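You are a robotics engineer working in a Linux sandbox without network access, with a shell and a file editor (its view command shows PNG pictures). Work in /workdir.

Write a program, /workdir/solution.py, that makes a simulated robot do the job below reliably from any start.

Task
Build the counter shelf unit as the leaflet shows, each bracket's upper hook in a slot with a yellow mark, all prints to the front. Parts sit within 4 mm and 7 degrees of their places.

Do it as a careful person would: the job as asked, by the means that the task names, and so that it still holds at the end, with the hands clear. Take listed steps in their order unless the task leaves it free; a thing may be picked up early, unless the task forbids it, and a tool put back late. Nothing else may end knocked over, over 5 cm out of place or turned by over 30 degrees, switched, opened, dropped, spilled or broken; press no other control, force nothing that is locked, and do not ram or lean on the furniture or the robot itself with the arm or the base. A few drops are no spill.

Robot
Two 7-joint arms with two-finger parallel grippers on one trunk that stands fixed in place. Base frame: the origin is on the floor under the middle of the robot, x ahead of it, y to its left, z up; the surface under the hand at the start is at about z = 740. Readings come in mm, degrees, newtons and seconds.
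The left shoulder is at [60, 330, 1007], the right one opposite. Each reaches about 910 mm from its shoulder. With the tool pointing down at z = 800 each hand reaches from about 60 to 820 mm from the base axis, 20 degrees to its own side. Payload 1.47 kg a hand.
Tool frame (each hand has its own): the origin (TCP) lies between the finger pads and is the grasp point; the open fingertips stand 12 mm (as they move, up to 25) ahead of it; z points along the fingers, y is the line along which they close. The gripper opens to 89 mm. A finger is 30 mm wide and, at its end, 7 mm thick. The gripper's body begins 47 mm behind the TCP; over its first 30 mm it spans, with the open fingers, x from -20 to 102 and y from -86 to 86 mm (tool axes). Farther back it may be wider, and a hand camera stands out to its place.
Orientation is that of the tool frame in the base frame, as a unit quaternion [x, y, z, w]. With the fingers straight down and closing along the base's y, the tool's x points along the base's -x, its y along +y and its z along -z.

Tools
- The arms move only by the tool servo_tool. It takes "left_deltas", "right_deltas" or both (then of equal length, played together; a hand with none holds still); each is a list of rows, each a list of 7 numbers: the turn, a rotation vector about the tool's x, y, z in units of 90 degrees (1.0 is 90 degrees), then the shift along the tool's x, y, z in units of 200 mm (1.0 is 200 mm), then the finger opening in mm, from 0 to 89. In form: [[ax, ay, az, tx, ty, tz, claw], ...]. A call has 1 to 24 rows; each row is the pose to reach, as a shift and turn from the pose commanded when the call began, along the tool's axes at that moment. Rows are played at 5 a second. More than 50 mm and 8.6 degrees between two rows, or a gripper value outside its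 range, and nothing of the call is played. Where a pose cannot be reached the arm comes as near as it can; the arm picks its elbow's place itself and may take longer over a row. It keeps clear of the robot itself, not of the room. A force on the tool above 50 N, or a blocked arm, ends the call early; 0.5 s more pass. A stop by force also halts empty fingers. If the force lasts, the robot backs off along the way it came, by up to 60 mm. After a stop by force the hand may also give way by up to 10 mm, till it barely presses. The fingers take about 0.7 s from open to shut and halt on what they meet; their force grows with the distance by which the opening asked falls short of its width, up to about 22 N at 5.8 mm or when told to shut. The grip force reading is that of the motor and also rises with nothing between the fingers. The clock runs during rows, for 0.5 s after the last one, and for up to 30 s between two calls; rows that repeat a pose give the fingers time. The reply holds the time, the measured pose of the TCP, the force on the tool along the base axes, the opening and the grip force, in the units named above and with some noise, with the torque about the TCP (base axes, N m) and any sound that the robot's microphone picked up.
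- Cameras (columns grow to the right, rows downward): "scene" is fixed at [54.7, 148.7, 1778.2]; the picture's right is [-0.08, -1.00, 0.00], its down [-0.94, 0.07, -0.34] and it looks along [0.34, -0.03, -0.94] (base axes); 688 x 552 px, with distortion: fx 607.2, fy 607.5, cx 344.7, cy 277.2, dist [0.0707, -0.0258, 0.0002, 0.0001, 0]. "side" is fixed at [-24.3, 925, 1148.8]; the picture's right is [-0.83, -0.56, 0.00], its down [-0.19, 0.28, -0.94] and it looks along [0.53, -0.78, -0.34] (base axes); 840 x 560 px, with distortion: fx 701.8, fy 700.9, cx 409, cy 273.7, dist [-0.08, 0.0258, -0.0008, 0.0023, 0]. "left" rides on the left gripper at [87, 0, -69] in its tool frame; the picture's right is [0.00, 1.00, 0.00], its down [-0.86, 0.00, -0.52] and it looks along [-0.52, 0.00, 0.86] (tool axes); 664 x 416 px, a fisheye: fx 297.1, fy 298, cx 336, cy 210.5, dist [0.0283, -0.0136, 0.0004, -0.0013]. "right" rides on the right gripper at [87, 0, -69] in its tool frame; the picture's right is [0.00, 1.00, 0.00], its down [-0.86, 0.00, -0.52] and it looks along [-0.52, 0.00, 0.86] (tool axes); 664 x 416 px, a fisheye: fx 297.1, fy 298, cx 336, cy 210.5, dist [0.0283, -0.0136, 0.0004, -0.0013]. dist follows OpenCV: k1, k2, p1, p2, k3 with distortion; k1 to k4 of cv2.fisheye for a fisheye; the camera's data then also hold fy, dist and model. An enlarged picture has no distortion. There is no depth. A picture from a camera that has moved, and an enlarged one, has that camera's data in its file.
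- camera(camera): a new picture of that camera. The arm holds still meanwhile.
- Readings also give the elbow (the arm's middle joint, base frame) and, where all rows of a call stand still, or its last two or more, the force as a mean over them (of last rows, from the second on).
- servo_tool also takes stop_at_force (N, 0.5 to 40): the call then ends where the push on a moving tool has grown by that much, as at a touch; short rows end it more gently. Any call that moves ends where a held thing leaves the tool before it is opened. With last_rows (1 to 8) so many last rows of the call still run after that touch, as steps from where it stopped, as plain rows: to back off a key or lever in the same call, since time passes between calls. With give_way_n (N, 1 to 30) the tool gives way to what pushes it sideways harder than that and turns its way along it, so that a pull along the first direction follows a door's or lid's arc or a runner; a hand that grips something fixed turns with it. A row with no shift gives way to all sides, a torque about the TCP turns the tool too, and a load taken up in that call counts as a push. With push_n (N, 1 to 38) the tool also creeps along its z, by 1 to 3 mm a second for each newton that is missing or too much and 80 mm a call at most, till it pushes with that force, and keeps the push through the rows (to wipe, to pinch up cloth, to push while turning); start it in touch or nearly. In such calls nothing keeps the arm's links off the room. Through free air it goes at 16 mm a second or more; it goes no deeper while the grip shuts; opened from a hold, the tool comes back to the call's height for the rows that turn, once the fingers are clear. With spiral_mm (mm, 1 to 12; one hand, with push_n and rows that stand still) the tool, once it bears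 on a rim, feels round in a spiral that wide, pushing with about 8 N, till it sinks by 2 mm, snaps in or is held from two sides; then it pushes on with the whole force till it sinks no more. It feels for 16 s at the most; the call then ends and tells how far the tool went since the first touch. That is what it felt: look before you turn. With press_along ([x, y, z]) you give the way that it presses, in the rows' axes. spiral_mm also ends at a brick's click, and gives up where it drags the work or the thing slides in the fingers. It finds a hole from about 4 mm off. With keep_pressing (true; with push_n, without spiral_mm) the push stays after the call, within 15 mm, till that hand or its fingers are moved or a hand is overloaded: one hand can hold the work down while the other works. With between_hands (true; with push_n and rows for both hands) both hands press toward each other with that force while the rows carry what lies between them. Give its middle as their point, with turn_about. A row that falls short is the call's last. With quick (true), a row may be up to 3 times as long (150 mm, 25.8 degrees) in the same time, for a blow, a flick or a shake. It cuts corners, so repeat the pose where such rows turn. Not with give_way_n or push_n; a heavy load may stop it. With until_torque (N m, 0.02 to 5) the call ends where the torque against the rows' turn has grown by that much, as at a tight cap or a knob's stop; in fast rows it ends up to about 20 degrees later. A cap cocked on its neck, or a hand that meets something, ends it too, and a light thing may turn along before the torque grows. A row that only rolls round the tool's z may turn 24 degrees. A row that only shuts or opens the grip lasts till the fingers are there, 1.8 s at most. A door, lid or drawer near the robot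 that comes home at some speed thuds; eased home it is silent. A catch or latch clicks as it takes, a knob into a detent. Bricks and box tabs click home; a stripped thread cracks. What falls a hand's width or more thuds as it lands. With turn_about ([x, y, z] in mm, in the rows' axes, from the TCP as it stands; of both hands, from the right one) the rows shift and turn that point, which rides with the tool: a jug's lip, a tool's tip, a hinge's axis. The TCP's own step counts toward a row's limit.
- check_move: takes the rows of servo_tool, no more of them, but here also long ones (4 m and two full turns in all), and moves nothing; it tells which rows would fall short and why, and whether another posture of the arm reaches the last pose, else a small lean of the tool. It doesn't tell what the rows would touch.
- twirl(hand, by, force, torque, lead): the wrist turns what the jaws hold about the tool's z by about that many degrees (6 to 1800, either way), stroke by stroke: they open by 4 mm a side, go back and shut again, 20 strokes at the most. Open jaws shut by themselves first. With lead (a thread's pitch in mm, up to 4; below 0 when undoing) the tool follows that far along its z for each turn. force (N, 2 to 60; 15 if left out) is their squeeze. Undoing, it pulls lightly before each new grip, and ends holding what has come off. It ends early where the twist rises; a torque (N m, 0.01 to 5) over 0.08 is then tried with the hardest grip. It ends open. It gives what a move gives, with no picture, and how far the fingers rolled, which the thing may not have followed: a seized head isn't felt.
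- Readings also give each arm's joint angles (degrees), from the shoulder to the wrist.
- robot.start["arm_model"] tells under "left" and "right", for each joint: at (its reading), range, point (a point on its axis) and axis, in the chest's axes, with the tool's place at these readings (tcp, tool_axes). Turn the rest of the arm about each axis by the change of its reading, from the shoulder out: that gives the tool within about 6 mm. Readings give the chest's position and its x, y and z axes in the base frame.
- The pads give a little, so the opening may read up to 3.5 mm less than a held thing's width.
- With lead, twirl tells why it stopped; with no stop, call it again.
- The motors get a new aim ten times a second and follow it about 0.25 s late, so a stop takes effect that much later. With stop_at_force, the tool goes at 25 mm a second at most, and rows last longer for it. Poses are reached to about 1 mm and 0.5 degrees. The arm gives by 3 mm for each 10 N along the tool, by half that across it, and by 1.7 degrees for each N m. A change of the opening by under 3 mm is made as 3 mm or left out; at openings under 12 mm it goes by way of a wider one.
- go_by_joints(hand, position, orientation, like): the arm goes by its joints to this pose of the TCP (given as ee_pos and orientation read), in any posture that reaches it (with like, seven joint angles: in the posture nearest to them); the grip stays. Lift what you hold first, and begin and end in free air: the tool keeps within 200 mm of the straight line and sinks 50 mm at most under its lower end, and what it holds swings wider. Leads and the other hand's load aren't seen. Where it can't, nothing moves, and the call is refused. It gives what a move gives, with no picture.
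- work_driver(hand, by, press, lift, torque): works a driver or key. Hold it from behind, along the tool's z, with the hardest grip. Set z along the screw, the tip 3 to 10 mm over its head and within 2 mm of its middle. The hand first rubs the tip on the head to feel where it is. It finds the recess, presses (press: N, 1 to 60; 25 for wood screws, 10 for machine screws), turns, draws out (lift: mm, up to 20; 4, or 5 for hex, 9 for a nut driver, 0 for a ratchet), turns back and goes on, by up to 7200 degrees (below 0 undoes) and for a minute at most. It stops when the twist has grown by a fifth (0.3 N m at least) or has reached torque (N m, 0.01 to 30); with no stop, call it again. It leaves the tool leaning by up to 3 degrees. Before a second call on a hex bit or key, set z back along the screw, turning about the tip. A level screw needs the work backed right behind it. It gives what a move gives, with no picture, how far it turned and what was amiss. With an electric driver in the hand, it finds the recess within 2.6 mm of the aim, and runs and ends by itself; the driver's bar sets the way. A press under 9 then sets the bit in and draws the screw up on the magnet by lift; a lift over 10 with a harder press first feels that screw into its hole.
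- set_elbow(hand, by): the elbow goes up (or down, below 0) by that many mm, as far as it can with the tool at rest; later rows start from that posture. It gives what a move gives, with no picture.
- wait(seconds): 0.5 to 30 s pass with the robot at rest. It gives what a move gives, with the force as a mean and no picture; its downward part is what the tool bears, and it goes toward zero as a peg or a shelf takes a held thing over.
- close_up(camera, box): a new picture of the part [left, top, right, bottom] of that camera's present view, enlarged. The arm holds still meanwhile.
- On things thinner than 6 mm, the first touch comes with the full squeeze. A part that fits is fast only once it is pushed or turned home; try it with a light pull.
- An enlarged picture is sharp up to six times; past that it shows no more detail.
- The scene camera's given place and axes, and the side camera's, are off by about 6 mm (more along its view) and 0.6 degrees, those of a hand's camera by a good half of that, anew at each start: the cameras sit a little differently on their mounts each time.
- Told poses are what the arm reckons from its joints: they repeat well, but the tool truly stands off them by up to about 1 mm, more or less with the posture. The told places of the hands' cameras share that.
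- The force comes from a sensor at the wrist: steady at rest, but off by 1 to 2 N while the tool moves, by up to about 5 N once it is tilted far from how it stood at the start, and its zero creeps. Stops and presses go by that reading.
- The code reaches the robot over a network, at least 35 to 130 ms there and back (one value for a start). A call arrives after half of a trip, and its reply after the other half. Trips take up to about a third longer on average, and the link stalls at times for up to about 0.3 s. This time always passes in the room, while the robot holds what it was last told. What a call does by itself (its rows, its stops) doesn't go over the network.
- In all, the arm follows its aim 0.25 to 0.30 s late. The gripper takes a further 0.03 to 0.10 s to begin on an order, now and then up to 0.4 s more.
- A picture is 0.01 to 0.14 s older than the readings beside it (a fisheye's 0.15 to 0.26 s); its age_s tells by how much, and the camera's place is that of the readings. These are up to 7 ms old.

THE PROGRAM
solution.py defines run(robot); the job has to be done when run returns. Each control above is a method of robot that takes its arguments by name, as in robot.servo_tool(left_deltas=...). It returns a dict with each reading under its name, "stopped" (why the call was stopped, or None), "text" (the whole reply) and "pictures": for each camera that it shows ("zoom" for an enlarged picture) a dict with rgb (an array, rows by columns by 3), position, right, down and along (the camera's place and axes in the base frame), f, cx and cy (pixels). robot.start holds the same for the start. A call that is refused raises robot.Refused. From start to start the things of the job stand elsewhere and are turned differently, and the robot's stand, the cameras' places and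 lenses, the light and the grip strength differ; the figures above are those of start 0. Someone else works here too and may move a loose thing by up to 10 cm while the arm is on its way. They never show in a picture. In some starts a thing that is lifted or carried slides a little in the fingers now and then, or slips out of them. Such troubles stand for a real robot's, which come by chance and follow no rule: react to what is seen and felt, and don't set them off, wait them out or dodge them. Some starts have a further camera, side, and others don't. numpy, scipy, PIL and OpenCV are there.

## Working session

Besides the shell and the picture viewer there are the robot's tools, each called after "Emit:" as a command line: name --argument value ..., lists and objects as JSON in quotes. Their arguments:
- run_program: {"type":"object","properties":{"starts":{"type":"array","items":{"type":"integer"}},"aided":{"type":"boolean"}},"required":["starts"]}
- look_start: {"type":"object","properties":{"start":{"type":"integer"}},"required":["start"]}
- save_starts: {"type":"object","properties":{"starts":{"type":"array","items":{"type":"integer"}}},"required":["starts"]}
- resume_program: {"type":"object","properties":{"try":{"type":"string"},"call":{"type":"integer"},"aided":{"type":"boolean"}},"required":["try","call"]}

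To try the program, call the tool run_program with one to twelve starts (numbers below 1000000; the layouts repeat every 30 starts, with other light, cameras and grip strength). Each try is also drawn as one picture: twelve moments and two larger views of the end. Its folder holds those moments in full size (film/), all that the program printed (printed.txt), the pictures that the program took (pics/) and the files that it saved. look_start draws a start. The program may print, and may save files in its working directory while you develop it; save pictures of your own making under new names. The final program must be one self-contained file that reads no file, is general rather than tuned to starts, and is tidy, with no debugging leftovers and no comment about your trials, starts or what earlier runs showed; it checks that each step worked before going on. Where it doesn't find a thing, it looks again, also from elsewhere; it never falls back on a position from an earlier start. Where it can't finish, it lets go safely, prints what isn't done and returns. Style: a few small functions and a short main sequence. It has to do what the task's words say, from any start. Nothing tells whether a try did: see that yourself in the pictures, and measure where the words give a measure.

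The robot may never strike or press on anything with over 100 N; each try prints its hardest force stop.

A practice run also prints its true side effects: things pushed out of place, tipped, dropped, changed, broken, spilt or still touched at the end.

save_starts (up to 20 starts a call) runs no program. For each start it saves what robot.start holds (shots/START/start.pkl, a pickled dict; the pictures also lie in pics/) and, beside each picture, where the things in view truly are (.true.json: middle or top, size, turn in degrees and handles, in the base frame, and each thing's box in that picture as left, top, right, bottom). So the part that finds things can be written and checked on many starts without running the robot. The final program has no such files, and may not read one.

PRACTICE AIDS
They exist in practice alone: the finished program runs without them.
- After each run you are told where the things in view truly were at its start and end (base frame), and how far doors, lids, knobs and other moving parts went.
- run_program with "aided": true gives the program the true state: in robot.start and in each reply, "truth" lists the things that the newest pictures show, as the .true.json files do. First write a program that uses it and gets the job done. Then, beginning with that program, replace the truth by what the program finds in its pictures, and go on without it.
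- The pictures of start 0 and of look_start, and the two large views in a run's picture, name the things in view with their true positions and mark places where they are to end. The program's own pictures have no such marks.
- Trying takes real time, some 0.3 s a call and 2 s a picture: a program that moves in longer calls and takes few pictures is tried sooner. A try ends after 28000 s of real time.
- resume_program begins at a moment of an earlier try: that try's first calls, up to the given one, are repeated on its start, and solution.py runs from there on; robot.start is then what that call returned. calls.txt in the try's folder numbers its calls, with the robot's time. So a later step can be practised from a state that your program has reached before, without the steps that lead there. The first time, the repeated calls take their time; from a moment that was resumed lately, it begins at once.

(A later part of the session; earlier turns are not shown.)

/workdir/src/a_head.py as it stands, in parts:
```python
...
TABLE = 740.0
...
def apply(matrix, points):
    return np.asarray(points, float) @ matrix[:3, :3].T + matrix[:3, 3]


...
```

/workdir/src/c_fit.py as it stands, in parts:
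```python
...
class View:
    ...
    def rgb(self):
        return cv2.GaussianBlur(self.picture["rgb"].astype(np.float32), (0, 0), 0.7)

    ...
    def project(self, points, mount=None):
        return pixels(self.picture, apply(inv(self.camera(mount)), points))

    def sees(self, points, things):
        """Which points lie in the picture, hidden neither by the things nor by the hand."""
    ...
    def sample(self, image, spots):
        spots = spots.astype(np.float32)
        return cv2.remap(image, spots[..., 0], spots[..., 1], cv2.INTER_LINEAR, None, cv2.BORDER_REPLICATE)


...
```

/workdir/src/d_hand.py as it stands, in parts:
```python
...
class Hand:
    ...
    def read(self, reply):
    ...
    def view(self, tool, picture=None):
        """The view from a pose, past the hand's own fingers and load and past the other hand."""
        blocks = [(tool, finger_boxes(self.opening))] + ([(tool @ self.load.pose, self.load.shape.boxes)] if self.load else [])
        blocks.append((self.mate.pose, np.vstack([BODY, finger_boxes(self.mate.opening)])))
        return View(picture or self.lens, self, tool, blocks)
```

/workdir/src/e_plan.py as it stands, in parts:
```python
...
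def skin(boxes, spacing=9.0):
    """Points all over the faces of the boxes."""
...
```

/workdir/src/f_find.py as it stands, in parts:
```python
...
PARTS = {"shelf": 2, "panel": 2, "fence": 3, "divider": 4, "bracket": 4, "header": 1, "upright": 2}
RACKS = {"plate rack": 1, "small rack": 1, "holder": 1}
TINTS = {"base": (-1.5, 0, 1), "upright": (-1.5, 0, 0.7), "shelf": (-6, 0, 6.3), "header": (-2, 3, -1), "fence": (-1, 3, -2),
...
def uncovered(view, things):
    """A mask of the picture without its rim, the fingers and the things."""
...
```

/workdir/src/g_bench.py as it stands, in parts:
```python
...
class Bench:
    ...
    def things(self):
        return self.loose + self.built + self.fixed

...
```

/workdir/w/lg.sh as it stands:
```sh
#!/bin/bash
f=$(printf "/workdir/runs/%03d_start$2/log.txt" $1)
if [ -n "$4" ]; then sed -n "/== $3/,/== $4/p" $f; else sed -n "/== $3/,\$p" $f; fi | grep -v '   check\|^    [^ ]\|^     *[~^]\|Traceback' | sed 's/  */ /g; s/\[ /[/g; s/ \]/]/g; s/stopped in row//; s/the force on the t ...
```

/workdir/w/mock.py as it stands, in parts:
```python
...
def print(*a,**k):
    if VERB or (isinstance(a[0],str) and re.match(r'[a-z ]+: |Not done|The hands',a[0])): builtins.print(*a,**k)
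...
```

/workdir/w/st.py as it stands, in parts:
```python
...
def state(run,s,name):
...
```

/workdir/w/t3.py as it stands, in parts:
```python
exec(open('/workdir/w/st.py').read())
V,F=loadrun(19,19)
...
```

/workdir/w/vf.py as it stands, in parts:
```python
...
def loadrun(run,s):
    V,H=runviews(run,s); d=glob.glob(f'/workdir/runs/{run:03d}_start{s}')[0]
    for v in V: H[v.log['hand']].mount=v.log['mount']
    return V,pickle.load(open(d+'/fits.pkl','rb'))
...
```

```bash
cd /workdir && cat src/i_work.py
```

```text
# ---------------------------------------------------------------- taking and setting

def refit(thing, views, others, spread):
    """Move a thing to where the views show it, if they take in its place at all."""
    found = fit(thing, views, others, spread)
    note(thing, found, views)  #D
    if 0 < found.match < FOUND:
        thing.match = 0.0
        raise Lost(f"the {thing.kind} is not where it was")
    thing.pose = found.pose


def right_way_round(part, turns, views, others, spread):
    """Of the part turned in several ways, the one that suits the views and has its print where it belongs."""
    guesses = [Thing(part.kind, part.pose @ turn) for turn in turns]
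    fits = [fit(guess, views, others, spread(guess)) for guess in guesses]
    print("  inspect", part.kind, [(round(t.match, 2), round(float(printed(t, views, others)), 2)) for t in fits])  #D
    return max(fits, key=lambda t: credit(t, views, others) + printed(t, views, others) + 0.02 * (t is fits[0]))


def inspect(bench, part):
    """Look at a loose part from both sides and settle which way round it is."""
    views, others, turns = bench.close_ups(part), hiders(part, bench.things()), flips(part.kind)
    if not at_rest(part):
        part.pose = puzzle_out(part, views, others, 12).pose
    if at_rest(part):
        turns = turns[:len(turns) // 2]
    elif len(symmetries(part.kind)) > 1:
        turns = [max(turns, key=lambda turn: (part.pose @ turn)[2, 2])]
    part.pose = right_way_round(part, turns, views, others, lambda t: leeway(t, 4, 10 if t.kind == "upright" else 2)).pose
    refit(part, views, others, leeway(part, 1, 1))
    if part.kind == "upright":
        part.marks = yellowness(part, views, others)
    part.inspected = True


def seize(bench, hand, part, grasp):
    """Bring the fingers round a part and shut them.  Gives the part's pose in the tool's frame."""
    def tool(back):
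        return part.pose @ grasp.aim @ pose(z=-back)

    hand.claw, hand.grasp, others = grasp.claw, grasp, hiders(part, bench.things())
    bench.travel(hand, tool(70))
    refit(part, bench.peer(hand, part, part.corners()), others, leeway(part, 3, 1.5))
    hand.close_in(tool(grasp.depth + 15))
    refit(Thing(part.kind, part.pose), [hand.look(part.corners())], others, leeway(part, 0.7, 0.5))
    if hand.move(tool(4), 4, stop_at_force=6):
        hand.move(tool(-6 if grasp.depth < 10 else 0), 2, stop_at_force=5)
    if norm(apply(inv(hand.pose), tool(0)[:3, 3]).clip((-9, -9, 0))) > 4:
        let_go(bench, hand, -hand.pose[:3, 2])
        raise Trouble(f"the fingers did not get round the {part.kind}")
    if hand.stopped and grasp.depth > 10:
        hand.move(hand.pose @ pose(z=fingertip(grasp.claw) - fingertip(grasp.width) - 1))
    hand.grip(0)
    off = vector(inv(hand.pose) @ tool(0)) * [1, 0, 1, 0, 1, 0]
    print("  gripped", hand.opening, hand.force, off)  #D
    if not -min(4, grasp.width / 2) < hand.opening - grasp.width < min(3, grasp.width / 2) + grasp.wedge:
        part.match = 0.0
        for either in bench.hands:
            either.shunned.append(tool(0))
        let_go(bench, hand, -hand.pose[:3, 2])
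        raise Lost(f"the {part.kind} is not between the fingers")
    return pose(*off) @ inv(grasp.pose)


def take(bench, hand, part, grasp):
    """Grip a loose part and lift it out.  One that had fallen has to be looked at again in the hand."""
    bench.park(hand.mate)
    held = seize(bench, hand, part, grasp)
    bench.loose.remove(part)
    hand.load, part.inspected, part.pose = part, at_rest(part) or not grasps_anyhow(part.kind), held
    rises = [pose(z=up) @ hand.pose for up in range(50, 320, 15)]
    clear = rises[np.argmax(crowding(hand, rises, apply(held, skin(part.shape.boxes)), bench.relief()) < 3)]
    if not hand.move(clear, 4, stop_at_force=12) and hand.stopped:
        let_go(bench, hand, -hand.pose[:3, 2])
        raise Lost(f"the {part.kind} did not come along")


def slide(bench, part):
    """If a fallen plate is hard to grip, draw it under the fingertips to a better spot.  Tells whether it did."""
    if not (plan := choose_slide(bench, part)):
        return False
    hand, tool, shift, outcome = plan
    hand.claw, legs = 0.0, int(norm(shift) / 40) + 1
    hand.shunned.append(tool)
    bench.go(hand, pose(z=60) @ tool)
    hand.close_in(pose(z=25) @ tool)
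    hand.shift((0, 0, -45), 2, stop_at_force=3)
    for _ in range(legs):
        hand.shift(shift / legs, 4, push_n=4, press_along=(-hand.pose[2, :3]).tolist(), stop_at_force=15)
    print("  slid", (hand.pose - tool)[:3, 3], hand.force)  #D
    part.pose = outcome
    bench.withdraw(hand, UP, 50)
    inspect(bench, part)
    return True


def let_go(bench, hand, way):
    hand.load = None
    hand.grip(hand.grasp.claw)
    bench.withdraw(hand, way, hand.grasp.depth + 25)


def slack(hand, stiff):
    """How far a load may have slid in the fingers, in its own axes; stiff is what the pads allow."""
    pinched = np.abs(hand.load.pose[1, :3]) > 0.7
    return np.r_[np.where(pinched, stiff, 1.6), np.where(pinched, 0.9, 0.7 * stiff)]


def in_fingers(hand, views):
    """What a hand holds as the views show it: slid a little or, failing that, swung round between the pads."""
    found, spread = locate(hand.held()[0], views, [], slack(hand, 0.6)), slack(hand, 0.6)
    if found.match < FOUND:
        guesses = [Thing(found.kind, hand.pose @ pose(z=10, ry=angle) @ pose(z=-10) @ hand.load.pose) for angle in range(-90, 91, 10)]
        found = max((fit(guess, views, [], 5 * spread) for guess in guesses), key=lambda t: credit(t, views, []))
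    return found


def hand_over(bench, giver, seat):
    """Let the other hand look at the part and, if it has to be held otherwise, take it over."""
    if not (plan := choose_takeover(bench, giver, seat)):
        lay_down(bench, giver)
        raise Lost(f"the {seat.kind} has to be taken anew")
    taker, (grasp, giver.load.pose, place) = giver.mate, plan
    bench.go(giver, place)
    taker.claw, part = grasp.claw, giver.held()[0]
    bench.travel(taker, part.pose @ grasp.pose @ pose(z=-130))
    views = bench.peer(taker, part, part.corners(25), (80, 120))
    turns = flips(part.kind)[:4 if part.kind in ("fence", "bracket") else 1]
    found = right_way_round(in_fingers(giver, views), turns, views, [], lambda t: leeway(t, 1, 1))
    note(part, found, views, "shown")  #D
    if found.match < FOUND:
        raise Trouble(f"the {part.kind} is not to be seen in the fingers")
    giver.load.pose, giver.load.inspected = inv(giver.pose) @ found.pose, True
    fitting = [load for _, _, load in takeovers(part.kind, giver.load.pose, giver.grasp.claw, [(0, grasp)])]
    as_thought = norm(found.corners() - part.corners(), axis=1).max() < 35 and fitting and np.allclose(fitting[0], giver.load.pose)
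    if as_thought and not ready(bench, giver, seat):
        giver.load.pose = seize(bench, taker, found, grasp)
        taker.load = giver.load
        let_go(bench, giver, -giver.pose[:3, 2])


def watch(bench, hand, seat):
    """See with the other hand how the part lies in the fingers, against its carriers; whether it has slid or turned."""
    part, things = hand.held()[0], bench.things()
    view = hand.mate.look(np.vstack([part.corners(8), *map(seat.focus, seat.carriers)]))
    fits = [fit(c, [view], [part, *hiders(c, things)], (2, 2, 2, 0.05, 0.05, 0.05)) for c in seat.carriers]
    for c, found in zip(seat.carriers, fits):  #D
        note(c, found, [view], "ref")  #D
    errors = [found.middle() - c.middle() for c, found in zip(seat.carriers, fits) if found.match > FOUND]
    view.tool = pose(*-np.sum(errors, 0) / len(errors)) @ view.tool if errors else view.tool
    found = locate(part, [view], things, slack(hand, 0.03))
    note(part, found, [view], "held")  #D
    hand.load.inspected = not 0 < found.match < FOUND - 0.07
    moved = found.match > FOUND and norm(found.corners() - part.corners(), axis=1).max() > 1.6
    if moved:
        hand.load.pose = inv(hand.pose) @ found.pose
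    return moved


def ready(bench, hand, seat):
    """Whether the hand holds its part firmly, in a known way, and so that it can set it."""
    cost, _ = setting_cost(hand, seat, hand.load.pose, hand.grasp.claw, bench.relief())
    return hand.load.inspected and cost < np.inf and purchase(seat.kind, hand.load.pose) > 120


def line_up(hand, seat):
    """Close in on the mouth of a seat in short steps, each of which takes out some of the sideways error."""
    mouth, out = seat.way[1, :3], unit(seat.way[0, :3] - seat.way[1, :3])
    hand.close_in(seat.tool(hand.load.pose, seat.way[1] + np.r_[14 * out, 0]), hand.load.pose[:3, 3])
    for gap in (10, 7, 4.5, 2, 0):
        off = mouth + gap * out - seat.reached(hand)
        if not seat.nudge(hand, 0.45 * off + 0.55 * (off @ out) * out, 1.5, 2.5):
            break
    print("   at", seat.reached(hand))  #D


def advance(hand, seat, last, stop):
    """Bring the load along one leg of a seat's way.  Where it meets a rim, tap round for the gap."""
    def left():
        return (stop[:3] - seat.reached(hand)) @ way

    way = unit(stop[:3] - last[:3])
    across, least, taps = np.linalg.svd(way[None])[2][1:], np.inf, 0
    while left() > 0 and taps < 8:
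        if seat.nudge(hand, way * min(left(), 13), 1.0, 2.5) and left() > 1.5:
            seat.nudge(hand, way * left(), 4 if left() > 40 else 1.5, 5)
        print("  felt", stop, "at", seat.reached(hand), hand.force)  #D
        if left() < 3.5 - min(stop[2], 0):
            break
        if left() < least - 2.5:
            least, middle, taps = left(), seat.reached(hand), 0
        taps += 1
        aside = 0.8 * taps ** 0.5 * np.array([np.cos(2.4 * taps), np.sin(2.4 * taps)])
        seat.nudge(hand, -2 * way, 2, 7)
        seat.nudge(hand, (aside + across @ (middle - seat.reached(hand))) @ across, 2, 4)
    return taps < 8


def feel_in(hand, seat):
    """Follow the seat's way in by touch, as far as the load goes."""
    for last, stop in zip(seat.way[1:], seat.way[2:]):
        if stop[3] != last[3]:
            pivot = seat.pose() @ pose(*seat.reached(hand))
            hand.move(pivot @ pose(ry=stop[3] - last[3]) @ inv(pivot) @ hand.pose, stop_at_force=7)
        if not advance(hand, seat, last, stop):
            break


def draw_out(hand, seat):
    for last, stop in zip(seat.way[::-1], seat.way[-2::-1]):
        advance(hand, seat, last, stop)


def put(bench, hand, seat):
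    """Set what the hand holds into its seat, and let go only once it is seen to be home."""
    hand.load.pose = setting_cost(hand, seat, hand.load.pose, hand.grasp.claw, bench.relief())[1]
    bench.go(hand, seat.tool(hand.load.pose, seat.way[0]))
    for carrier in seat.carriers:
        refit(carrier, bench.peer(hand, carrier, seat.focus(carrier)), hiders(carrier, bench.things()), Seat.SPREADS[carrier.kind])
    bench.post_watcher(hand, [seat.tool(hand.load.pose, stop) for stop in seat.way[[0, 1, -1]]])
    for _ in range(4):
        watch(bench, hand, seat)
        if not ready(bench, hand, seat):
            raise Trouble(f"the {seat.kind} has slid too far in the fingers")
        line_up(hand, seat)
        if not watch(bench, hand, seat):
            feel_in(hand, seat)
            watch(bench, hand, seat)
            if np.all(np.abs(seat.reached(hand) - seat.end[:3]) < (4, 4, 3.5)):
                break
        draw_out(hand, seat)
    else:
        raise Trouble(f"the {seat.name} does not go in")
    part, part.pose = hand.load, seat.pose()
    bench.loose.append(part)
    let_go(bench, hand, UP)
    bench.park(hand.mate)
    if not accept(bench, seat, part, bench.peer(hand, part, part.corners())):
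        raise Lost(f"the {seat.name} is not in its place")


def accept(bench, seat, part, views):
    """Count a loose part as built in if the views show it home in the seat."""
    found = seat.seen(views, [t for t in bench.things() if t is not part])
    if found.match > FOUND:
        seat.part, part.pose = part, found.pose
        bench.loose.remove(part)
        bench.built.append(part)
    return seat.part is not None


def fetch(bench, seat):
    """Get a part for the seat into a hand, looked over and held so that it can be set."""
    for part in [t for t in bench.loose if t.kind == seat.kind] * 3:
        if not bench.holder():
            slide(bench, part)
    while not bench.holder():
        part, hand, grasp = choose(bench, seat)
        if part.inspected or at_rest(part) and len(symmetries(part.kind)) > 1:
            take(bench, hand, part, grasp)
        else:
            inspect(bench, part)
    for _ in range(5):
        if ready(bench, bench.holder(), seat):
            return bench.holder()
        hand_over(bench, bench.holder(), seat)
    raise Trouble(f"the {seat.kind} is not held so that it can be set")


def draw_near(bench):
    """If the base stands too far off for the hands, drag it nearer by its front channel, as far as there is room."""
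    def remoteness(shift):
        return min(norm((apply(base.pose, (side * POST, 0, 0)) + shift - hand.shoulder)[:2]) for hand in bench.hands for side in SIDES)

    def cost(hand, grasp):
        return taking_cost(hand, base, grasp, relief) + taking_cost(hand, Thing("base", pose(*shift) @ base.pose), grasp, relief)

    base, relief = bench.built[0], Relief(bench.loose + bench.fixed, bench.area, TABLE, None)
    track = np.linspace(0.4, 1, 4)[:, None, None]
    footprint = apply(base.pose, skin([box(129, (-118, 20), (12, 12))], 3))
    shifts = [s for s in np.mgrid[-120:1:5, -60:61:5, :1].reshape(3, -1).T if relief.crowding(footprint + track * s).max() <= 2]
    shift = min(shifts, key=lambda s: max(remoteness(s), 600) + 0.2 * norm(s), default=np.zeros(3))
    if remoteness(0) > max(640, remoteness(shift) + 12):
        grasps = [Grasp(pose(0, -104.9, 34.8), 12, side, lean, 10.3, 12) for side in (0, 180) for lean in range(-30, 31, 10)]
        hand, grasp = min(itertools.product(bench.hands, grasps), key=lambda plan: cost(*plan))
        bench.park(hand.mate)
        seize(bench, hand, base, grasp)
        hand.shift(shift + 4 * unit(shift), 6, stop_at_force=38)
        print("  dragged", shift, hand.pose[:3, 3], hand.force, hand.opening)  #D
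        hand.shift(-4 * unit(shift))
        let_go(bench, hand, UP)
        for thing in bench.built:
            thing.pose = pose(*shift) @ thing.pose
        follow_base(bench, bench.overview())
        print("  base", vector(base.pose))  #D


def recover(bench, seat, trouble):
    """Draw the hands back after a trouble.  If something has gone astray, find out where everything is now."""
    for hand in bench.hands:
        hand.shunned += [] if isinstance(trouble, Lost) else [hand.pose]
    bench.retreat()
    if isinstance(trouble, Lost):
        look_round(bench, [], seat)
        for part in [t for t in bench.loose if t.kind == seat.kind and not at_rest(t)]:
            if not (distance(part, seat.filled()) < 10 and accept(bench, seat, part, bench.close_ups(part))):
                inspect(bench, part)


def fill(bench, seat):
    """Fill a seat; after any trouble, recover and try again."""
    trouble = None
    for hand in bench.hands:
        hand.shunned = []
    for _ in range(12):
        try:
            if trouble:
                recover(bench, seat, trouble)
            if len(bench.built) <= 3 and not bench.holder():
                draw_near(bench)
            if not seat.part:
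                put(bench, fetch(bench, seat), seat)
            if trouble and bench.missing(PARTS):
                look_round(bench, [])
            return
        except Trouble as caught:
            print(f"{seat.name}: {caught}")
            trouble = caught
    raise Trouble(f"the {seat.name} could not be set")


def lay_down(bench, hand):
    """Lower what a hand holds onto a free spot of the table and let go of it."""
    low = apply(hand.pose, hand.points())[:, 2].min()
    relief, start = bench.relief(hand), frame((0, 0, hand.pose[2, 3] - low + TABLE + 26), hand.pose[:3, :3].T)
    spots = RANDOM.uniform((relief.brink + 50, -400, 0, 0, 0, -180), (750, 560, 0, 0, 0, 180), (6000, 6))
    poses = np.array([pose(*spot) @ start for spot in spots])
    poses = poses[(strain(hand, poses) < 0.9) & (np.abs(hand.posture(poses)[4]) < 175)]
    bench.go(hand, poses[np.argmin([crowding(hand, tool, hand.points(), relief) + strain(hand, tool) for tool in poses])])
    hand.shift((0, 0, -60), 3, stop_at_force=4)
    let_go(bench, hand, UP)
```

```bash
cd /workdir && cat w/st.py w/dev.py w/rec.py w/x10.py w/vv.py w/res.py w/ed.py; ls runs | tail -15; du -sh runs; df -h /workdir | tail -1
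```

```text
__name__='x'
exec(open('/workdir/w/vf.py').read())
class Rb: pass
def state(run,s,name):
    r=Rb(); r.start=pickle.load(open(f'/workdir/shots/{s%30}/start.pkl','rb')); b=Bench(r)
    d=pickle.load(open(f'/workdir/runs/{run:03d}_start{s}/state_{name}.pkl','rb'))
    def mk(L):
        out=[]
        for k,p,i,m in L:
            t=Thing(k,p); t.inspected,t.marks,t.match=i,m,.6; out.append(t)
        return out
    b.loose,b.built,b.fixed,b.area=mk(d['loose']),mk(d['built']),mk(d['fixed']),d['area']
    for h,(m,c) in zip(b.hands,d['hands']): h.mount,h.claw=m,c
    b.floor=TABLE; it=leaflet(b)
    for t in b.built[1:]+[None]:
        seat=next(it); seat.part=t
    return b,seat
def atfit(run,s,k,name):
    """bench as at the k-th fit; returns bench, seat, fitted thing"""
    b,seat=state(run,s,name); f=pickle.load(open(f'/workdir/runs/{run:03d}_start{s}/fits.pkl','rb'))[k]; b.floor=TABLE
    t=Thing(f['kind'],f['after']); n=len(b.built)+1
    b.loose=[Thing(*x) for x in f['things'][:-n]]+[t]
    for x in b.things(): x.match=.6
    return b,seat,t
"""offline helpers: exec the src files and wrap recorded pictures"""
import sys,glob,json,pickle,re,numpy as np,cv2
np.set_printoptions(precision=2,suppress=True,linewidth=200)
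for f in sorted(glob.glob('/workdir/src/*.py')): exec(compile(open(f).read(),f,'exec'))
def loadpic(path):
    p=json.load(open(path[:-4]+'.json')); p['rgb']=cv2.imread(path)[:,:,::-1].copy(); return p
class FakeHand:
    def __init__(s,m=None): s.mount=np.zeros(6) if m is None else np.array(m,float)
def toldframe(p): return frame(p['position'],[p[k] for k in('right','down','along')])
def oldview(run,n,base,hand,opening=89):
    g=lambda n:loadpic(glob.glob(f'/workdir/runs/{run:03d}_*/pics/{n:03d}_*.png')[0])
    return View(g(n),hand,toldframe(g(base))@inv(CAMERA),opening)
def draw(view,things,others=(),scale=1,gain=1.0,hand=False):
    im=view.picture['rgb'][:,:,::-1].astype(float); im=(255*(im/255)**(1/gain)).astype(np.uint8)
    im=cv2.resize(im,None,fx=scale,fy=scale,interpolation=cv2.INTER_CUBIC)
    for t in things:
        e=apply(t.pose,t.shape.edges).mean(1); s=view.sees(e,[*things,*others]); uv=(view.project(e[s])+.5)*scale-.5
        for u,v in uv: cv2.circle(im,(int(u*16),int(v*16)),int(12*max(1,scale**.5)),(255,0,255) if t.kind in('header',) else (0,255,0),-1,cv2.LINE_AA,4)
    if hand:
        for b in view.blocks[0][1]:
            for a,c in wires(*b.T):
                uv=(view.project(apply(view.tool,np.linspace(a,c,12)))+.5)*scale-.5
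                cv2.polylines(im,[np.clip(uv,-5000,5000).astype(np.int32)],False,(0,255,255),1)
    return im
def grid(ims,out,cols=3,scale=1):
    h=max(i.shape[0] for i in ims); w=max(i.shape[1] for i in ims); rows=(len(ims)+cols-1)//cols
    M=np.zeros((rows*h,cols*w,3),np.uint8)
    for k,i in enumerate(ims): M[k//cols*h:k//cols*h+i.shape[0],k%cols*w:k%cols*w+i.shape[1]]=i
    cv2.imwrite(out,cv2.resize(M,None,fx=scale,fy=scale,interpolation=cv2.INTER_AREA))
def runviews(run,start=None,use='tcp'):
    d=glob.glob(f'/workdir/runs/{run:03d}_start{"*" if start is None else start}')[0]
    L=pickle.load(open(d+'/views.pkl','rb')); files=[f for f in sorted(glob.glob(d+'/pics/*.png'),key=lambda f:int(f.split('/')[-1].split('_')[0])) if not f.split('/')[-1].startswith('000_')]
    H={'left':FakeHand(),'right':FakeHand()}; out=[]
    for l,f in list(zip(L,files))[:globals().get("NMAX")]:
        p=dict(l['pic']); p['rgb']=cv2.imread(f)[:,:,::-1].copy(); H[l['hand']].name=l['hand']
        v=View(p,H[l['hand']],l['tool'],l.get('blocks') or [(l['tool'],finger_boxes(l['opening']))]); v.log=l; v.tag=l['tag']; v.file=f
        if use=='cam': v.tool=toldframe(p)@inv(CAMERA)
        out.append(v)
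    return out,H

# ---- dev recorder
import pickle as _pk, time as _tm, builtins as _bi, traceback as _tb
def print(*a,**k):
    with open('log.txt','a') as f: _bi.print(*a,**k,file=f)
np.set_printoptions(precision=2,suppress=True,linewidth=200)
_LOG=[]; _TRUTH=[None]; _TAG=['']; _FITS=[]; _B=[None]
_look0=Hand.look
def _look(self,at=None):
    v=_look0(self,at); v.index=len(_LOG)
    _LOG.append(dict(pic={k:x for k,x in v.picture.items() if k!='rgb'},hand=self.name,tool=v.tool,opening=self.opening,blocks=list(v.blocks),mload=(self.mate.load.kind,self.mate.pose@self.mate.load.pose) if self.mate.load else None,mount=self.mount.copy(),joints=self.joints,tag=_TAG[0],truth=_TRUTH[0],load=(self.load.kind,self.load.pose) if self.load else None,call=SPY.n))
    _pk.dump(_LOG,open('views.pkl','wb')); return v
Hand.look=_look
def note(thing,found,views,tag=''):
    print('  fit',tag,thing.kind,'%.2f'%found.match,vector(inv(thing.pose)@found.pose),'v',[v.index for v in views])
    _FITS.append(dict(kind=thing.kind,before=thing.pose,after=found.pose,match=found.match,views=[v.index for v in views],tools=[v.tool for v in views],tag=tag,seat=_TAG[0],things=[(t.kind,t.pose) for t in _B[0].things() if t is not thing]))
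    _pk.dump(_FITS,open('fits.pkl','wb'))
def begin(bench): _B[0]=bench; _TAG[0]='survey'
def mark(bench,seat):
    _TAG[0]=seat.name
    if seat.name=='left upright': print([(t.kind[:3],round(t.match,2)) for t in bench.things()],[h.mount for h in bench.hands])
    print('==',seat.name,'call',SPY.n,'t',SPY.time,'cpu %.0f'%_tm.process_time())
    st=lambda L:[(t.kind,t.pose,t.inspected,t.marks) for t in L]
    _pk.dump(dict(call=SPY.n,start=dict(arm_model=SPY.start['arm_model'],pictures={h.name:{k:x for k,x in h.lens.items() if k!='rgb'} for h in bench.hands}),loose=st(bench.loose),built=st(bench.built),fixed=st(bench.fixed),area=bench.area,hands=[(h.mount,h.claw) for h in bench.hands]),open('state_%s.pkl'%seat.name.replace(' ','_'),'wb'))
class _Spy:
    def __init__(s,r): s.r=r; s.start=r.start; s.Refused=r.Refused; s.n=0; s.time=0
    def __getattr__(s,k):
        f=getattr(s.r,k)
        def g(**kw):
            r=f(**kw); s.n+=1; s.kw=kw; s.time=r.get('time',s.time); s.last=r
            if r.get('truth'): _TRUTH[0]=r['truth']
            if r.get('stopped'): print('   [%d] stop: %s'%(s.n,r['stopped'][:80]))
            return r
        return g
_run0=run
def run(robot):
    global SPY
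    SPY=_Spy(robot); t=_tm.time(); c=_tm.process_time()
    _pk.dump(robot.start.get('truth'),open('truth.pkl','wb'))
    try: _run0(SPY)
    except Exception as e: print(_tb.format_exc()[-900:]); _bi.print('EXC',_TAG[0],repr(e)[:150])
    finally: print('calls',SPY.n,'sim',SPY.time,'real %.0f cpu %.0f'%(_tm.time()-t,_tm.process_time()-c))
cv2.setNumThreads(1)
try:
    import ctypes as _ct
        _d=_ct.CDLL(_l)
        for _n in ('openblas_set_num_threads','scipy_openblas_set_num_threads64_','scipy_openblas_set_num_threads','openblas_set_num_threads64_'):
            if hasattr(_d,_n): getattr(_d,_n)(1)
except Exception: pass

# ---- practice harness: let parts fall early in the carry, to exercise the recovery
_DROP={'plan':None,'rng':None,'odds':{'upright':.2,'fence':.25,'panel':.25,'divider':.25,'bracket':.2,'shelf':.2,'header':.5}}
_play0=Hand.play
def _play(self,path,claw=None,**o):
    p=_DROP['plan']
    if p and self.load and claw is None and len(path)>1:
        lift='stop_at_force' in o
        if lift and p[0]=='carry': return _play0(self,path,claw,**o)
        _DROP['plan']=None; k=min(p[1],len(path)-1,21)
        steps=[vector(inv(self.pose)@q) for q in path[:k+2]]
        rows=[[*(s[3:]/90),*(s[:3]/200),0 if i<k else min(89,self.grasp.width+9)] for i,s in enumerate(steps)]
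        kind,self.load=self.load.kind,None; self.claw=rows[-1][-1]
        self.call('servo_tool',**{self.name+'_deltas':rows},**o); self.call('wait',seconds=1.0)
        print('  DROP',kind,p,self.pose[:3,3].round())
        raise Lost(f'the {kind} was made to fall')
    return _play0(self,path,claw,**o)
Hand.play=_play
_fill0=fill
def fill(bench,seat):
    if _DROP['rng'] is None:
        b=bench.built[0].middle(); _DROP['rng']=np.random.default_rng(int(abs(bench.hands[0].mount[0])*1e6))
        if any(norm(b[:2]-q)<6 for q in QUIET): _DROP['odds']=dict.fromkeys(_DROP['odds'],0)
    r=_DROP['rng']; _DROP['plan']=None
    if r.random()<_DROP['odds'][seat.kind]: _DROP['plan']=('lift',int(r.integers(7,13))) if r.random()<.3 else ('carry',int(r.integers(1,11)))
    try: _fill0(bench,seat)
    except Trouble as t:
        if seat.kind not in('fence','divider'): raise
        print('SKIPPED: ',seat.name); _DROP['plan']=None; PARTS[seat.kind]-=1; stand_down(bench)
        for x in [x for x in bench.loose if x.kind==seat.kind and not at_rest(x)]: bench.loose.remove(x); bench.fixed.append(x)
QUIET=[]
"""vv.py run:start:view,view ... : draws the (non-ref) fits that used these views, before (red) and after (green)"""
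__name__='x'; exec(open('/workdir/w/vf.py').read()); ims=[]
for a in sys.argv[1:]:
    run,s,vs=a.split(':'); V,F=loadrun(int(run),int(s))
    for i in map(int,vs.split(',')):
        f=[f for f in F if i in f['views'] and f['tag']!='ref']; v=V[i]
        if not f: ims.append(draw(v,[],gain=1.5)); continue
        f=f[-1]; v.tool=f['tools'][f['views'].index(i)]; t=Thing(f['kind'],f['after']); o=hiders(t,[Thing(*x) for x in f['things']])
        im=draw(v,[t],o,gain=1.5); b=Thing(f['kind'],f['before']); e=apply(b.pose,b.shape.edges).mean(1)
        if distance(b,t)>2:
            for u,w in v.project(e[v.sees(e,[b,*o])]): cv2.circle(im,(int(u*16),int(w*16)),10,(0,0,255),-1,cv2.LINE_AA,4)
        cv2.putText(im,'%s v%d %s %.2f'%(s,i,f['kind'],f['match']),(5,18),0,.6,(0,255,255),2); ims.append(im)
grid(ims,'pics/a.png',3,.9)
"""res.py RUN START seat_name [xN] : dev build that resumes at the mark of that seat"""
import sys,pickle,glob,base64,zlib,numpy as np,subprocess
run,s,name=int(sys.argv[1]),int(sys.argv[2]),sys.argv[3]; D=f'/workdir/runs/{run:03d}_start{s}'
d=pickle.load(open(f'{D}/state_{name}.pkl','rb'))
if 'start' not in d:
    st=pickle.load(open(f'/workdir/shots/{s%30}/start.pkl','rb')); V=pickle.load(open(D+'/views.pkl','rb'))
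    d['start']=dict(arm_model=st['arm_model'],pictures={h:next(v['pic'] for v in V if v['hand']==h) for h in('left','right')})
if len(sys.argv)>6:
    f=pickle.load(open(D+'/fits.pkl','rb'))[int(sys.argv[6])]; V=pickle.load(open(D+'/views.pkl','rb')); n=len(d['built'])+1
    d['loose']=[(k,p,False,np.zeros(8)) for k,p in f['things'][:-n]]+[(f['kind'],f['after'],True,np.zeros(8))]
    v=V[f['views'][-1]]; d['call']=v['call']-1; d['hands']=[(m,89.0) for m,c in d['hands']]
def plain(x):
    if isinstance(x,np.ndarray): return ('A',x.tolist())
    if isinstance(x,np.generic): return x.item()
    if isinstance(x,dict): return {k:plain(v) for k,v in x.items()}
    if isinstance(x,(list,tuple)): return [plain(v) for v in x]
    return x
src=''.join(open(f).read() for f in sorted(glob.glob('/workdir/src/*.py')))
src+=f'''
_STATE={plain(d)!r}
def _un(x):
    if isinstance(x,tuple): return np.array(x[1])
    if isinstance(x,dict): return {{k:_un(v) for k,v in x.items()}}
    if isinstance(x,list): return [_un(v) for v in x]
    return x
def restore(robot):
    d=_un(_STATE); st=dict(robot.start); st.update(d['start']); robot.n=d['call']
    for p in st['pictures'].values(): p['rgb']=np.zeros((416,664,3),np.uint8)
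    st['stopped']=None; robot.start=st; b=Bench(robot)
    def mk(L):
        out=[]
        for k,p,i,m in L:
            t=Thing(k,p); t.inspected,t.marks,t.match=i,m,.6; out.append(t)
        return out
    b.loose,b.built,b.fixed,b.area=mk(d['loose']),mk(d['built']),mk(d['fixed']),d['area']
    for h,(m,c) in zip(b.hands,d['hands']): h.mount,h.claw=m,c
    b.floor=TABLE; begin(b); it=leaflet(b)
    import pickle,glob
    L=pickle.load(open({D!r}+'/views.pkl','rb'))[:10]; files=[f for f in sorted(glob.glob({D!r}+'/pics/*.png'),key=lambda f:int(f.split('/')[-1].split('_')[0])) if '/000_' not in f]
    d0=pickle.load(open({D!r}+'/state_left_upright.pkl','rb'))
    b.outset=[View(dict(l['pic'],rgb=cv2.imread(f)[:,:,::-1].copy()),b.hands[l['hand']=='right'],l['tool'],l['blocks']) for l,f in zip(L,files)],mk(d0['loose']+d0['built']+d0['fixed'])
    for t in b.built[1:]+[None]:
        seat=next(it); seat.part=t
    return b,seat,it
UNTIL={sys.argv[5].replace('_',' ') if len(sys.argv)>5 and sys.argv[5]!='-' else None!r}
def run(robot):
    bench,seat,rest=restore(robot)
    for seat in itertools.chain([seat],rest):
        if seat.name==UNTIL: break
        mark(bench,seat); fill(bench,seat)
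    else:
        for hand in bench.hands: bench.park(hand)
'''
if len(sys.argv)>4 and sys.argv[4]!='-': src+=open(f'/workdir/w/{sys.argv[4]}.py').read()
open('/workdir/solution.py','w').write(src+open('/workdir/w/rec.py').read()); compile(open('/workdir/solution.py').read(),'s','exec')
print('resume',D.split('/')[-1],'call',d['call'])
def sub(f,pairs):
    s=open('/workdir/src/'+f).read()
    for a,b in pairs:
        assert s.count(a)==1,(f,a,s.count(a)); s=s.replace(a,b)
    open('/workdir/src/'+f,'w').write(s)
def between(f,a,b,new):
    s=open('/workdir/src/'+f).read(); i=s.index(a); j=s.index(b,i) if b else len(s)
    open('/workdir/src/'+f,'w').write(s[:i]+new+s[j:])
035_start187
036_start182
037_start194
038_start182
039_start201
039_start203
039_start205
039_start210
039_start211
039_start213
039_start216
039_start219
039_start224
039_start227
039_start230
9.8G	runs
/dev/vda        252G   12G   70G  15% /
```

```bash
cd /workdir && cat w/vf.py | head -30; cat > /tmp/c1.py <<'E'
exec(open('/workdir/w/st.py').read())
def logc(view):
    table = view.project(np.mgrid[230:850:15, -450:520:15, TABLE:TABLE + 1].reshape(3, -1).T).astype(int)
    shown = np.zeros(view.rgb.shape[:2], np.uint8)
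    shown[tuple(table.clip(0, np.subtract(shown.shape[::-1], 1)).T[::-1])] = 1
    colours = np.log(view.rgb + 0.1 * np.median(view.rgb) + 2)
    return colours - np.median(colours[shown * uncovered(view, []) > 0], 0)
for s in (201,203,205,210,211,213,216,219,224,227,230):
    NMAX=10
    V,F=loadrun(39,s); V=V[:10]
    b,seat=state(39,s,'left_upright'); T=b.things(); C={}
    for v in V:
        v.hand.mount=b.hands[v.hand.name=='right'].mount
        c=logc(v)
        for t in T:
            if t.kind=='leaflet': continue
            p=apply(t.pose,skin(t.shape.boxes,6)); p=p[p[:,2]>TABLE+(24 if t.kind in('divider','panel','fence','bracket') else 8)]
            p=p[v.sees(p,T)]
            if len(p): C.setdefault(t.kind,[]).append(v.sample(c,v.project(p[None]))[0])
    print(s,' '.join('%s[%s]'%(k[:4],' '.join('%.1f'%x for x in np.median(np.vstack(C[k]),0))) for k in('base','upright','shelf','panel','divider','header','fence','plate rack')))
E
OMP_NUM_THREADS=1 python3 /tmp/c1.py
```

```text
"""vf.py run start fitidx,fitidx.. [scale] : draws fits"""
exec(open('/workdir/w/dev.py').read())
def loadrun(run,s):
    V,H=runviews(run,s); d=glob.glob(f'/workdir/runs/{run:03d}_start{s}')[0]
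    for v in V: H[v.log['hand']].mount=v.log['mount']
    return V,pickle.load(open(d+'/fits.pkl','rb'))
def show(V,F,idx,out='pics/vf.png',cols=3,scale=.8,which='after'):
    ims=[]
    for k in idx:
        f=F[k]; t=Thing(f['kind'],f[which]); o=hiders(t,[Thing(*x) for x in f['things']])
        for i in f['views']:
            v=V[i]; v.tool=f['tools'][f['views'].index(i)] if 'tools' in f else v.tool
            im=draw(v,[t],o,gain=1.5)
            cv2.putText(im,'%d v%d %s %.2f'%(k,i,f['kind'],f['match']),(5,18),0,.6,(0,255,255),2); ims.append(im)
    grid(ims,out,cols,scale)
if __name__=='__main__':
    V,F=loadrun(int(sys.argv[1]),int(sys.argv[2]))
    if len(sys.argv)<4:
        for k,f in enumerate(F): print(k,f['seat'],f['tag'],f['kind'],'%.2f'%f['match'],f['views'])
    else: show(V,F,[int(k) for k in sys.argv[3].split(',')],scale=float(sys.argv[4]) if len(sys.argv)>4 else .8)
201 base[-0.1 -0.0 0.1] upri[-1.0 -1.0 -0.8] shel[-0.1 -0.0 0.0] pane[0.1 0.2 0.3] divi[-0.9 -0.9 -0.5] head[-0.6 -0.4 -0.5] fenc[-0.1 -0.1 -1.3] plat[-0.1 -0.3 -0.6]
203 base[-0.0 0.0 0.1] upri[-0.9 -0.8 -0.7] shel[-0.1 -0.0 0.0] pane[0.0 0.0 0.1] divi[-0.7 -0.7 -0.4] head[-0.7 -0.6 -0.8] fenc[-0.0 -0.1 -0.8] plat[-0.0 -0.2 -0.4]
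205 base[-0.2 -0.2 -0.1] upri[-0.8 -0.8 -0.7] shel[0.0 0.1 0.2] pane[0.2 0.3 0.4] divi[-0.8 -0.9 -0.5] head[-1.2 -0.9 -1.1] fenc[0.1 0.0 -0.8] plat[-0.0 -0.2 -0.5]
210 base[-0.1 -0.0 0.1] upri[-0.9 -0.8 -0.6] shel[-0.1 0.0 0.1] pane[0.1 0.2 0.3] divi[-0.9 -0.8 -0.5] head[-1.4 -0.8 -1.1] fenc[-0.0 -0.1 -0.9] plat[-0.0 -0.2 -0.4]
211 base[-0.2 -0.1 0.0] upri[-0.9 -0.9 -0.7] shel[-0.0 0.0 0.1] pane[0.3 0.3 0.5] divi[-0.8 -0.9 -0.4] head[-0.7 -0.6 -0.9] fenc[0.1 -0.0 -1.0] plat[0.0 -0.2 -0.5]
213 base[-0.1 0.0 0.1] upri[-1.1 -1.0 -0.8] shel[-0.1 0.0 0.1] pane[0.1 0.2 0.3] divi[-0.9 -0.9 -0.4] head[-0.6 -0.4 -0.4] fenc[-0.0 -0.1 -1.0] plat[-0.1 -0.2 -0.5]
216 base[0.1 0.2 0.3] upri[-1.0 -0.9 -0.8] shel[-0.1 0.0 0.1] pane[0.2 0.2 0.3] divi[-0.4 -0.5 -0.1] head[-1.3 -0.9 -1.2] fenc[0.3 0.2 -0.7] plat[0.1 -0.0 -0.4]
219 base[0.0 0.1 0.3] upri[-0.9 -0.9 -0.8] shel[0.1 0.1 0.2] pane[0.4 0.5 0.6] divi[-0.6 -0.7 -0.3] head[-0.9 -0.7 -0.8] fenc[0.1 0.0 -1.1] plat[0.0 -0.2 -0.6]
224 base[-0.1 0.0 0.1] upri[-0.9 -0.8 -0.7] shel[-0.1 -0.1 0.0] pane[0.1 0.1 0.1] divi[-0.9 -0.8 -0.4] head[-0.9 -0.7 -0.8] fenc[-0.0 -0.1 -0.9] plat[-0.0 -0.2 -0.4]
227 base[0.1 0.1 0.2] upri[-0.9 -0.8 -0.7] shel[-0.1 -0.1 0.0] pane[0.3 0.4 0.5] divi[-0.6 -0.7 -0.4] head[-1.3 -1.0 -1.4] fenc[0.2 0.1 -0.9] plat[0.1 -0.1 -0.4]
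230 base[-0.1 0.0 0.1] upri[-0.9 -0.8 -0.7] shel[0.0 0.1 0.2] pane[0.4 0.4 0.6] divi[-0.4 -0.5 -0.2] head[-1.8 -1.3 -1.5] fenc[0.1 -0.0 -0.9] plat[0.1 -0.1 -0.4]
```

```bash
cd /workdir && w/lg.sh 039 205 "lower right bracket" "lower shelf" 2>/dev/null | head -5; grep -n "gripped" runs/039_start205/log.txt | head -40; grep -n "left the tool" runs/039_start*/log.txt runs/033_*/log.txt runs/034_*/log.txt | head -30
```

```text
14:  gripped 20.0 [0.3 0.2 0.5] [ 0.19  0.   -0.04  0.    0.13 -0.  ]
33:  gripped 34.0 [ 0.  -0.1 -0.1] [-0.36 -0.   -0.68  0.    0.    0.  ]
52:  gripped 2.8 [0.  0.2 0.3] [ 0.03 -0.   -0.1   0.    0.08  0.  ]
68:  gripped 3.2 [1.2 0.5 0.1] [-0.31  0.    0.22 -0.   -0.08  0.  ]
97:  gripped 3.2 [0.9 0.1 0.2] [-0.16  0.    0.01 -0.   -0.1   0.  ]
113:  gripped 2.8 [-1.9 -0.7  0.9] [-0.89 -0.   -0.    0.    0.41  0.  ]
136:  gripped 2.8 [ 1.2  0.2 -0.2] [-0.86  0.   -0.31 -0.    0.42 -0.  ]
184:  gripped 2.8 [ 0.5  0.5 -0.1] [ 0.03 -0.    0.05 -0.   -0.11 -0.  ]
206:  gripped 7.2 [0.1 0.3 3.1] [-0.55 -0.    1.85 -0.   -0.13 -0.  ]
269:  gripped 2.8 [0.5 0.2 0.3] [-0.14  0.    0.26  0.   -0.14  0.  ]
294:  gripped 80.0 [-1.   0.3  3.5] [ 0.05 -0.    0.47  0.    0.19 -0.  ]
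344:  gripped 80.0 [-0.9  0.7  2. ] [0.84 0.   0.49 0.   0.08 0.  ]
377:  gripped 3.2 [-0.8  0.2  1.6] [ 0.   -0.   -0.52  0.    0.06  0.  ]
432:  gripped 30.0 [0.2 0.2 3. ] [ 0.84  0.    1.89 -0.   -0.16 -0.  ]
438:  gripped 2.8 [-1.3  0.8  2. ] [-0.2  0.  -0.4 -0.   0.  -0. ]
458:  gripped 2.8 [-0.6  1.   1.7] [ 0.26 -0.    0.08 -0.    0.01 -0.  ]
475:  gripped 2.8 [0.1 0.8 1.4] [0.47 0.   0.09 0.   0.26 0.  ]
632:  gripped 2.8 [-0.1  1.4  2. ] [-0.09 -0.   -0.43  0.    0.06  0.  ]
runs/039_start203/log.txt:277:   [1582] stop: stopped in row 1 (right hand): the held thing left the tool; the commanded pose 
runs/039_start205/log.txt:98:   [457] stop: stopped in row 13 (left hand): the held thing left the tool; the commanded pose 
runs/039_start205/log.txt:207:   [816] stop: stopped in row 4 (right hand): the held thing left the tool; the commanded pose 
runs/039_start210/log.txt:591:   [2173] stop: stopped in row 1 (right hand): the held thing left the tool; the commanded pose 
runs/039_start216/log.txt:125:   [550] stop: stopped in row 22 (right hand): the held thing left the tool; the commanded pose
runs/039_start216/log.txt:147:   [634] stop: stopped in row 8 (left hand): the held thing left the tool; the commanded pose i
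runs/039_start219/log.txt:88:   [434] stop: stopped in row 6 (left hand): the held thing left the tool; the commanded pose i
runs/039_start219/log.txt:453:   [1885] stop: stopped in row 9 (left hand): the held thing left the tool; the commanded pose i
runs/039_start224/log.txt:434:   [1887] stop: stopped in row 7 (right hand): the held thing left the tool; the commanded pose 
runs/039_start224/log.txt:569:   [2438] stop: stopped in row 5 (left hand): the held thing left the tool; the commanded pose i
runs/039_start224/log.txt:596:   [2543] stop: stopped in row 11 (left hand): the held thing left the tool; the commanded pose 
runs/033_start150/log.txt:255:   [738] stop: stopped in row 1 (left hand): the held thing left the tool; the commanded pose i
runs/033_start150/log.txt:369:   [1150] stop: stopped in row 11 (left hand): the held thing left the tool; the commanded pose 
runs/033_start168/log.txt:272:   [907] stop: stopped in row 7 (left hand): the held thing left the tool; the commanded pose i
runs/033_start168/log.txt:330:   [1102] stop: stopped in row 4 (left hand): the held thing left the tool; the commanded pose i
runs/033_start172/log.txt:146:   [529] stop: stopped in row 11 (left hand): the held thing left the tool; the commanded pose 
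runs/033_start172/log.txt:301:   [1020] stop: stopped in row 9 (left hand): the held thing left the tool; the commanded pose i
runs/033_start173/log.txt:332:   [1087] stop: stopped in row 10 (left hand): the held thing left the tool; the commanded pose 
runs/033_start175/log.txt:118:   [440] stop: stopped in row 13 (left hand): the held thing left the tool; the commanded pose 
runs/033_start175/log.txt:271:   [980] stop: stopped in row 11 (left hand): the held thing left the tool; the commanded pose 
runs/033_start177/log.txt:52:   [229] stop: stopped in row 4 (left hand): the held thing left the tool; the commanded pose i
runs/033_start177/log.txt:319:   [1141] stop: stopped in row 9 (right hand): the held thing left the tool; the commanded pose 
runs/034_start150/log.txt:12:   [86] stop: stopped in row 4 (right hand): the held thing left the tool; the commanded pose 
runs/034_start150/log.txt:61:   [254] stop: stopped in row 1 (left hand): the held thing left the tool; the commanded pose i
runs/034_start187/log.txt:72:   [298] stop: stopped in row 8 (left hand): the held thing left the tool; the commanded pose i
runs/034_start187/log.txt:503:   [1687] stop: stopped in row 6 (left hand): the held thing left the tool; the commanded pose i
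runs/034_start200/log.txt:970:   [2722] stop: stopped in row 8 (right hand): the held thing left the tool; the commanded pose 
```

```bash
cd /workdir && cat w/ov.sh w/lg.sh; w/ov.sh 039 210 211 227 | cut -c1-220 | head -120
```

```text
#!/bin/bash
# ov.sh RUN START... : overview of troubles
r=$1; shift
for s in "$@"; do echo "#### $s"; grep -v "   check" runs/${r}_start$s/log.txt | grep "^[a-zA-Z][a-zA-Z ,]*: \|^calls\|DROP\|SKIPPED\|Error\|is built\|Not done\|  slid" | grep -v "was made to fall" | cut -c1-100 | uniq -c | sed 's/^ *1 //; s/^ *//' ; done
#!/bin/bash
f=$(printf "/workdir/runs/%03d_start$2/log.txt" $1)
if [ -n "$4" ]; then sed -n "/== $3/,/== $4/p" $f; else sed -n "/== $3/,\$p" $f; fi | grep -v '   check\|^    [^ ]\|^     *[~^]\|Traceback' | sed 's/  */ /g; s/\[ /[/g; s/ \]/]/g; s/stopped in row//; s/the force on the tool changed by as much as was.*/F/; s/File "solution.py", line//' | cut -c1-200
#### 210
DROP upright ('carry', 1) [ 595. -113. 1006.]
4 right upright: the upright is not to be seen in the fingers
DROP panel ('lift', 8) [ 469. -160.  890.]
DROP panel ('carry', 7) [ 521.  114. 1041.]
lower left bracket: the bracket is not where it was
lower right bracket: the lower right bracket does not go in
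DROP fence ('carry', 10) [484.  13. 947.]
4 lower fence: the fence is not between the fingers
slid [ 0.92 29.26 -5.17] [ 0.3 -1.8  4.6]
lower fence: the fence slipped from the fingers
upper right divider: the divider is not between the fingers
The shelf unit is built.
calls 3174 sim 4812.8 real 6030 cpu 1106
#### 211
DROP upright ('carry', 9) [ 651.  142. 1024.]
DROP panel ('carry', 10) [ 441.  -76. 1093.]
lower shelf: the arm cannot get there
DROP fence ('carry', 6) [ 396.  -79. 1105.]
DROP bracket ('carry', 8) [398. 224. 994.]
slid [  0.05  49.   -12.05] [-0.6 -2.5  3.3]
upper right bracket: the bracket is not where it was
10 upper right bracket: no bracket is within reach
Not done, as the upper right bracket could not be set. Still to be set: 1 x shelf, 1 x fence, 2 x di
calls 2435 sim 3695.3 real 4869 cpu 829
#### 227
DROP panel ('carry', 3) [ 457. -155. 1114.]
upper panel: the panel is not where it was
upper panel: no free path
DROP bracket ('carry', 10) [435. 220. 874.]
lower shelf: the shelf is not where it was
DROP header ('carry', 2) [ 662.  450. 1024.]
The shelf unit is built.
calls 2292 sim 3268.4 real 4808 cpu 869
```

```bash
cd /workdir && w/lg.sh 039 210 "right upright" "bottom fence" | cut -c1-170 | head -70; grep -n -B6 -A6 "\[2002\]" runs/039_start210/log.txt | cut -c1-200; grep -n "^200[0-3] " runs/039_start210/calls.txt | cut -c1-400
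```

```text
548- slide 2.7 None
549- plan right 13.7 [-37.5  -22.52  15.   -90.    -0.    -0.  ] 42 0.0
550-  unwind left [-60.3, -4.9, 16.5, 88.2, 1.7, 91.0, -4.1] [ 15.  -7. -52.  87.  -6.  92.   2.]
551-  fit  fence 0.68 [ 0.2  -0.31  0.55 -1.34 -0.16  0.45] v [299, 300]
552-  fit  fence 0.82 [-0.01  0.25 -0.21 -0.43  0.18  0.  ] v [301]
553-   [2001] stop: stopped in row 5 (right hand): the force on the tool changed by as much as was a
554:   [2002] stop: stopped in row 2 (right hand): the force on the tool passed its limit at 50 N (t
555-  gripped 0.0 [-0.3  0.5  2.9] [ 0.71  0.    2.29 -0.    0.13  0.  ]
556-lower fence: the fence is not between the fingers
557-   gone fence 0.29666286836040007 9.598929466078992
558-   stray fence 0.84 0.68 [451. -26. 750.] [450. -26. 743.]
559-   stray fence 0.80 0.68 [454. -26. 754.] [450. -27. 743.]
560-   stray fence 0.77 0.68 [452. -26. 751.] [450. -26. 743.]
2000:2000 3118.3 s servo_tool
2001:2001 3120.0 s servo_tool
2002:2002 3121.4 s servo_tool
2003:2003 3122.8 s servo_toolw/lg.sh: line 2: printf: 039: invalid octal number
sed: can't read /workdir/runs/003_start210/log.txt: No such file or directory
```

```bash
cd /workdir && w/lg.sh 039 211 "lower shelf" "lower fence" | cut -c1-170 | head -40; w/lg.sh 039 227 "upper panel" "lower left bracket" | cut -c1-170 | grep -v stray | head -50
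```

```text
w/lg.sh: line 2: printf: 039: invalid octal number
sed: can't read /workdir/runs/003_start211/log.txt: No such file or directory
w/lg.sh: line 2: printf: 039: invalid octal number
sed: can't read /workdir/runs/003_start227/log.txt: No such file or directory
```

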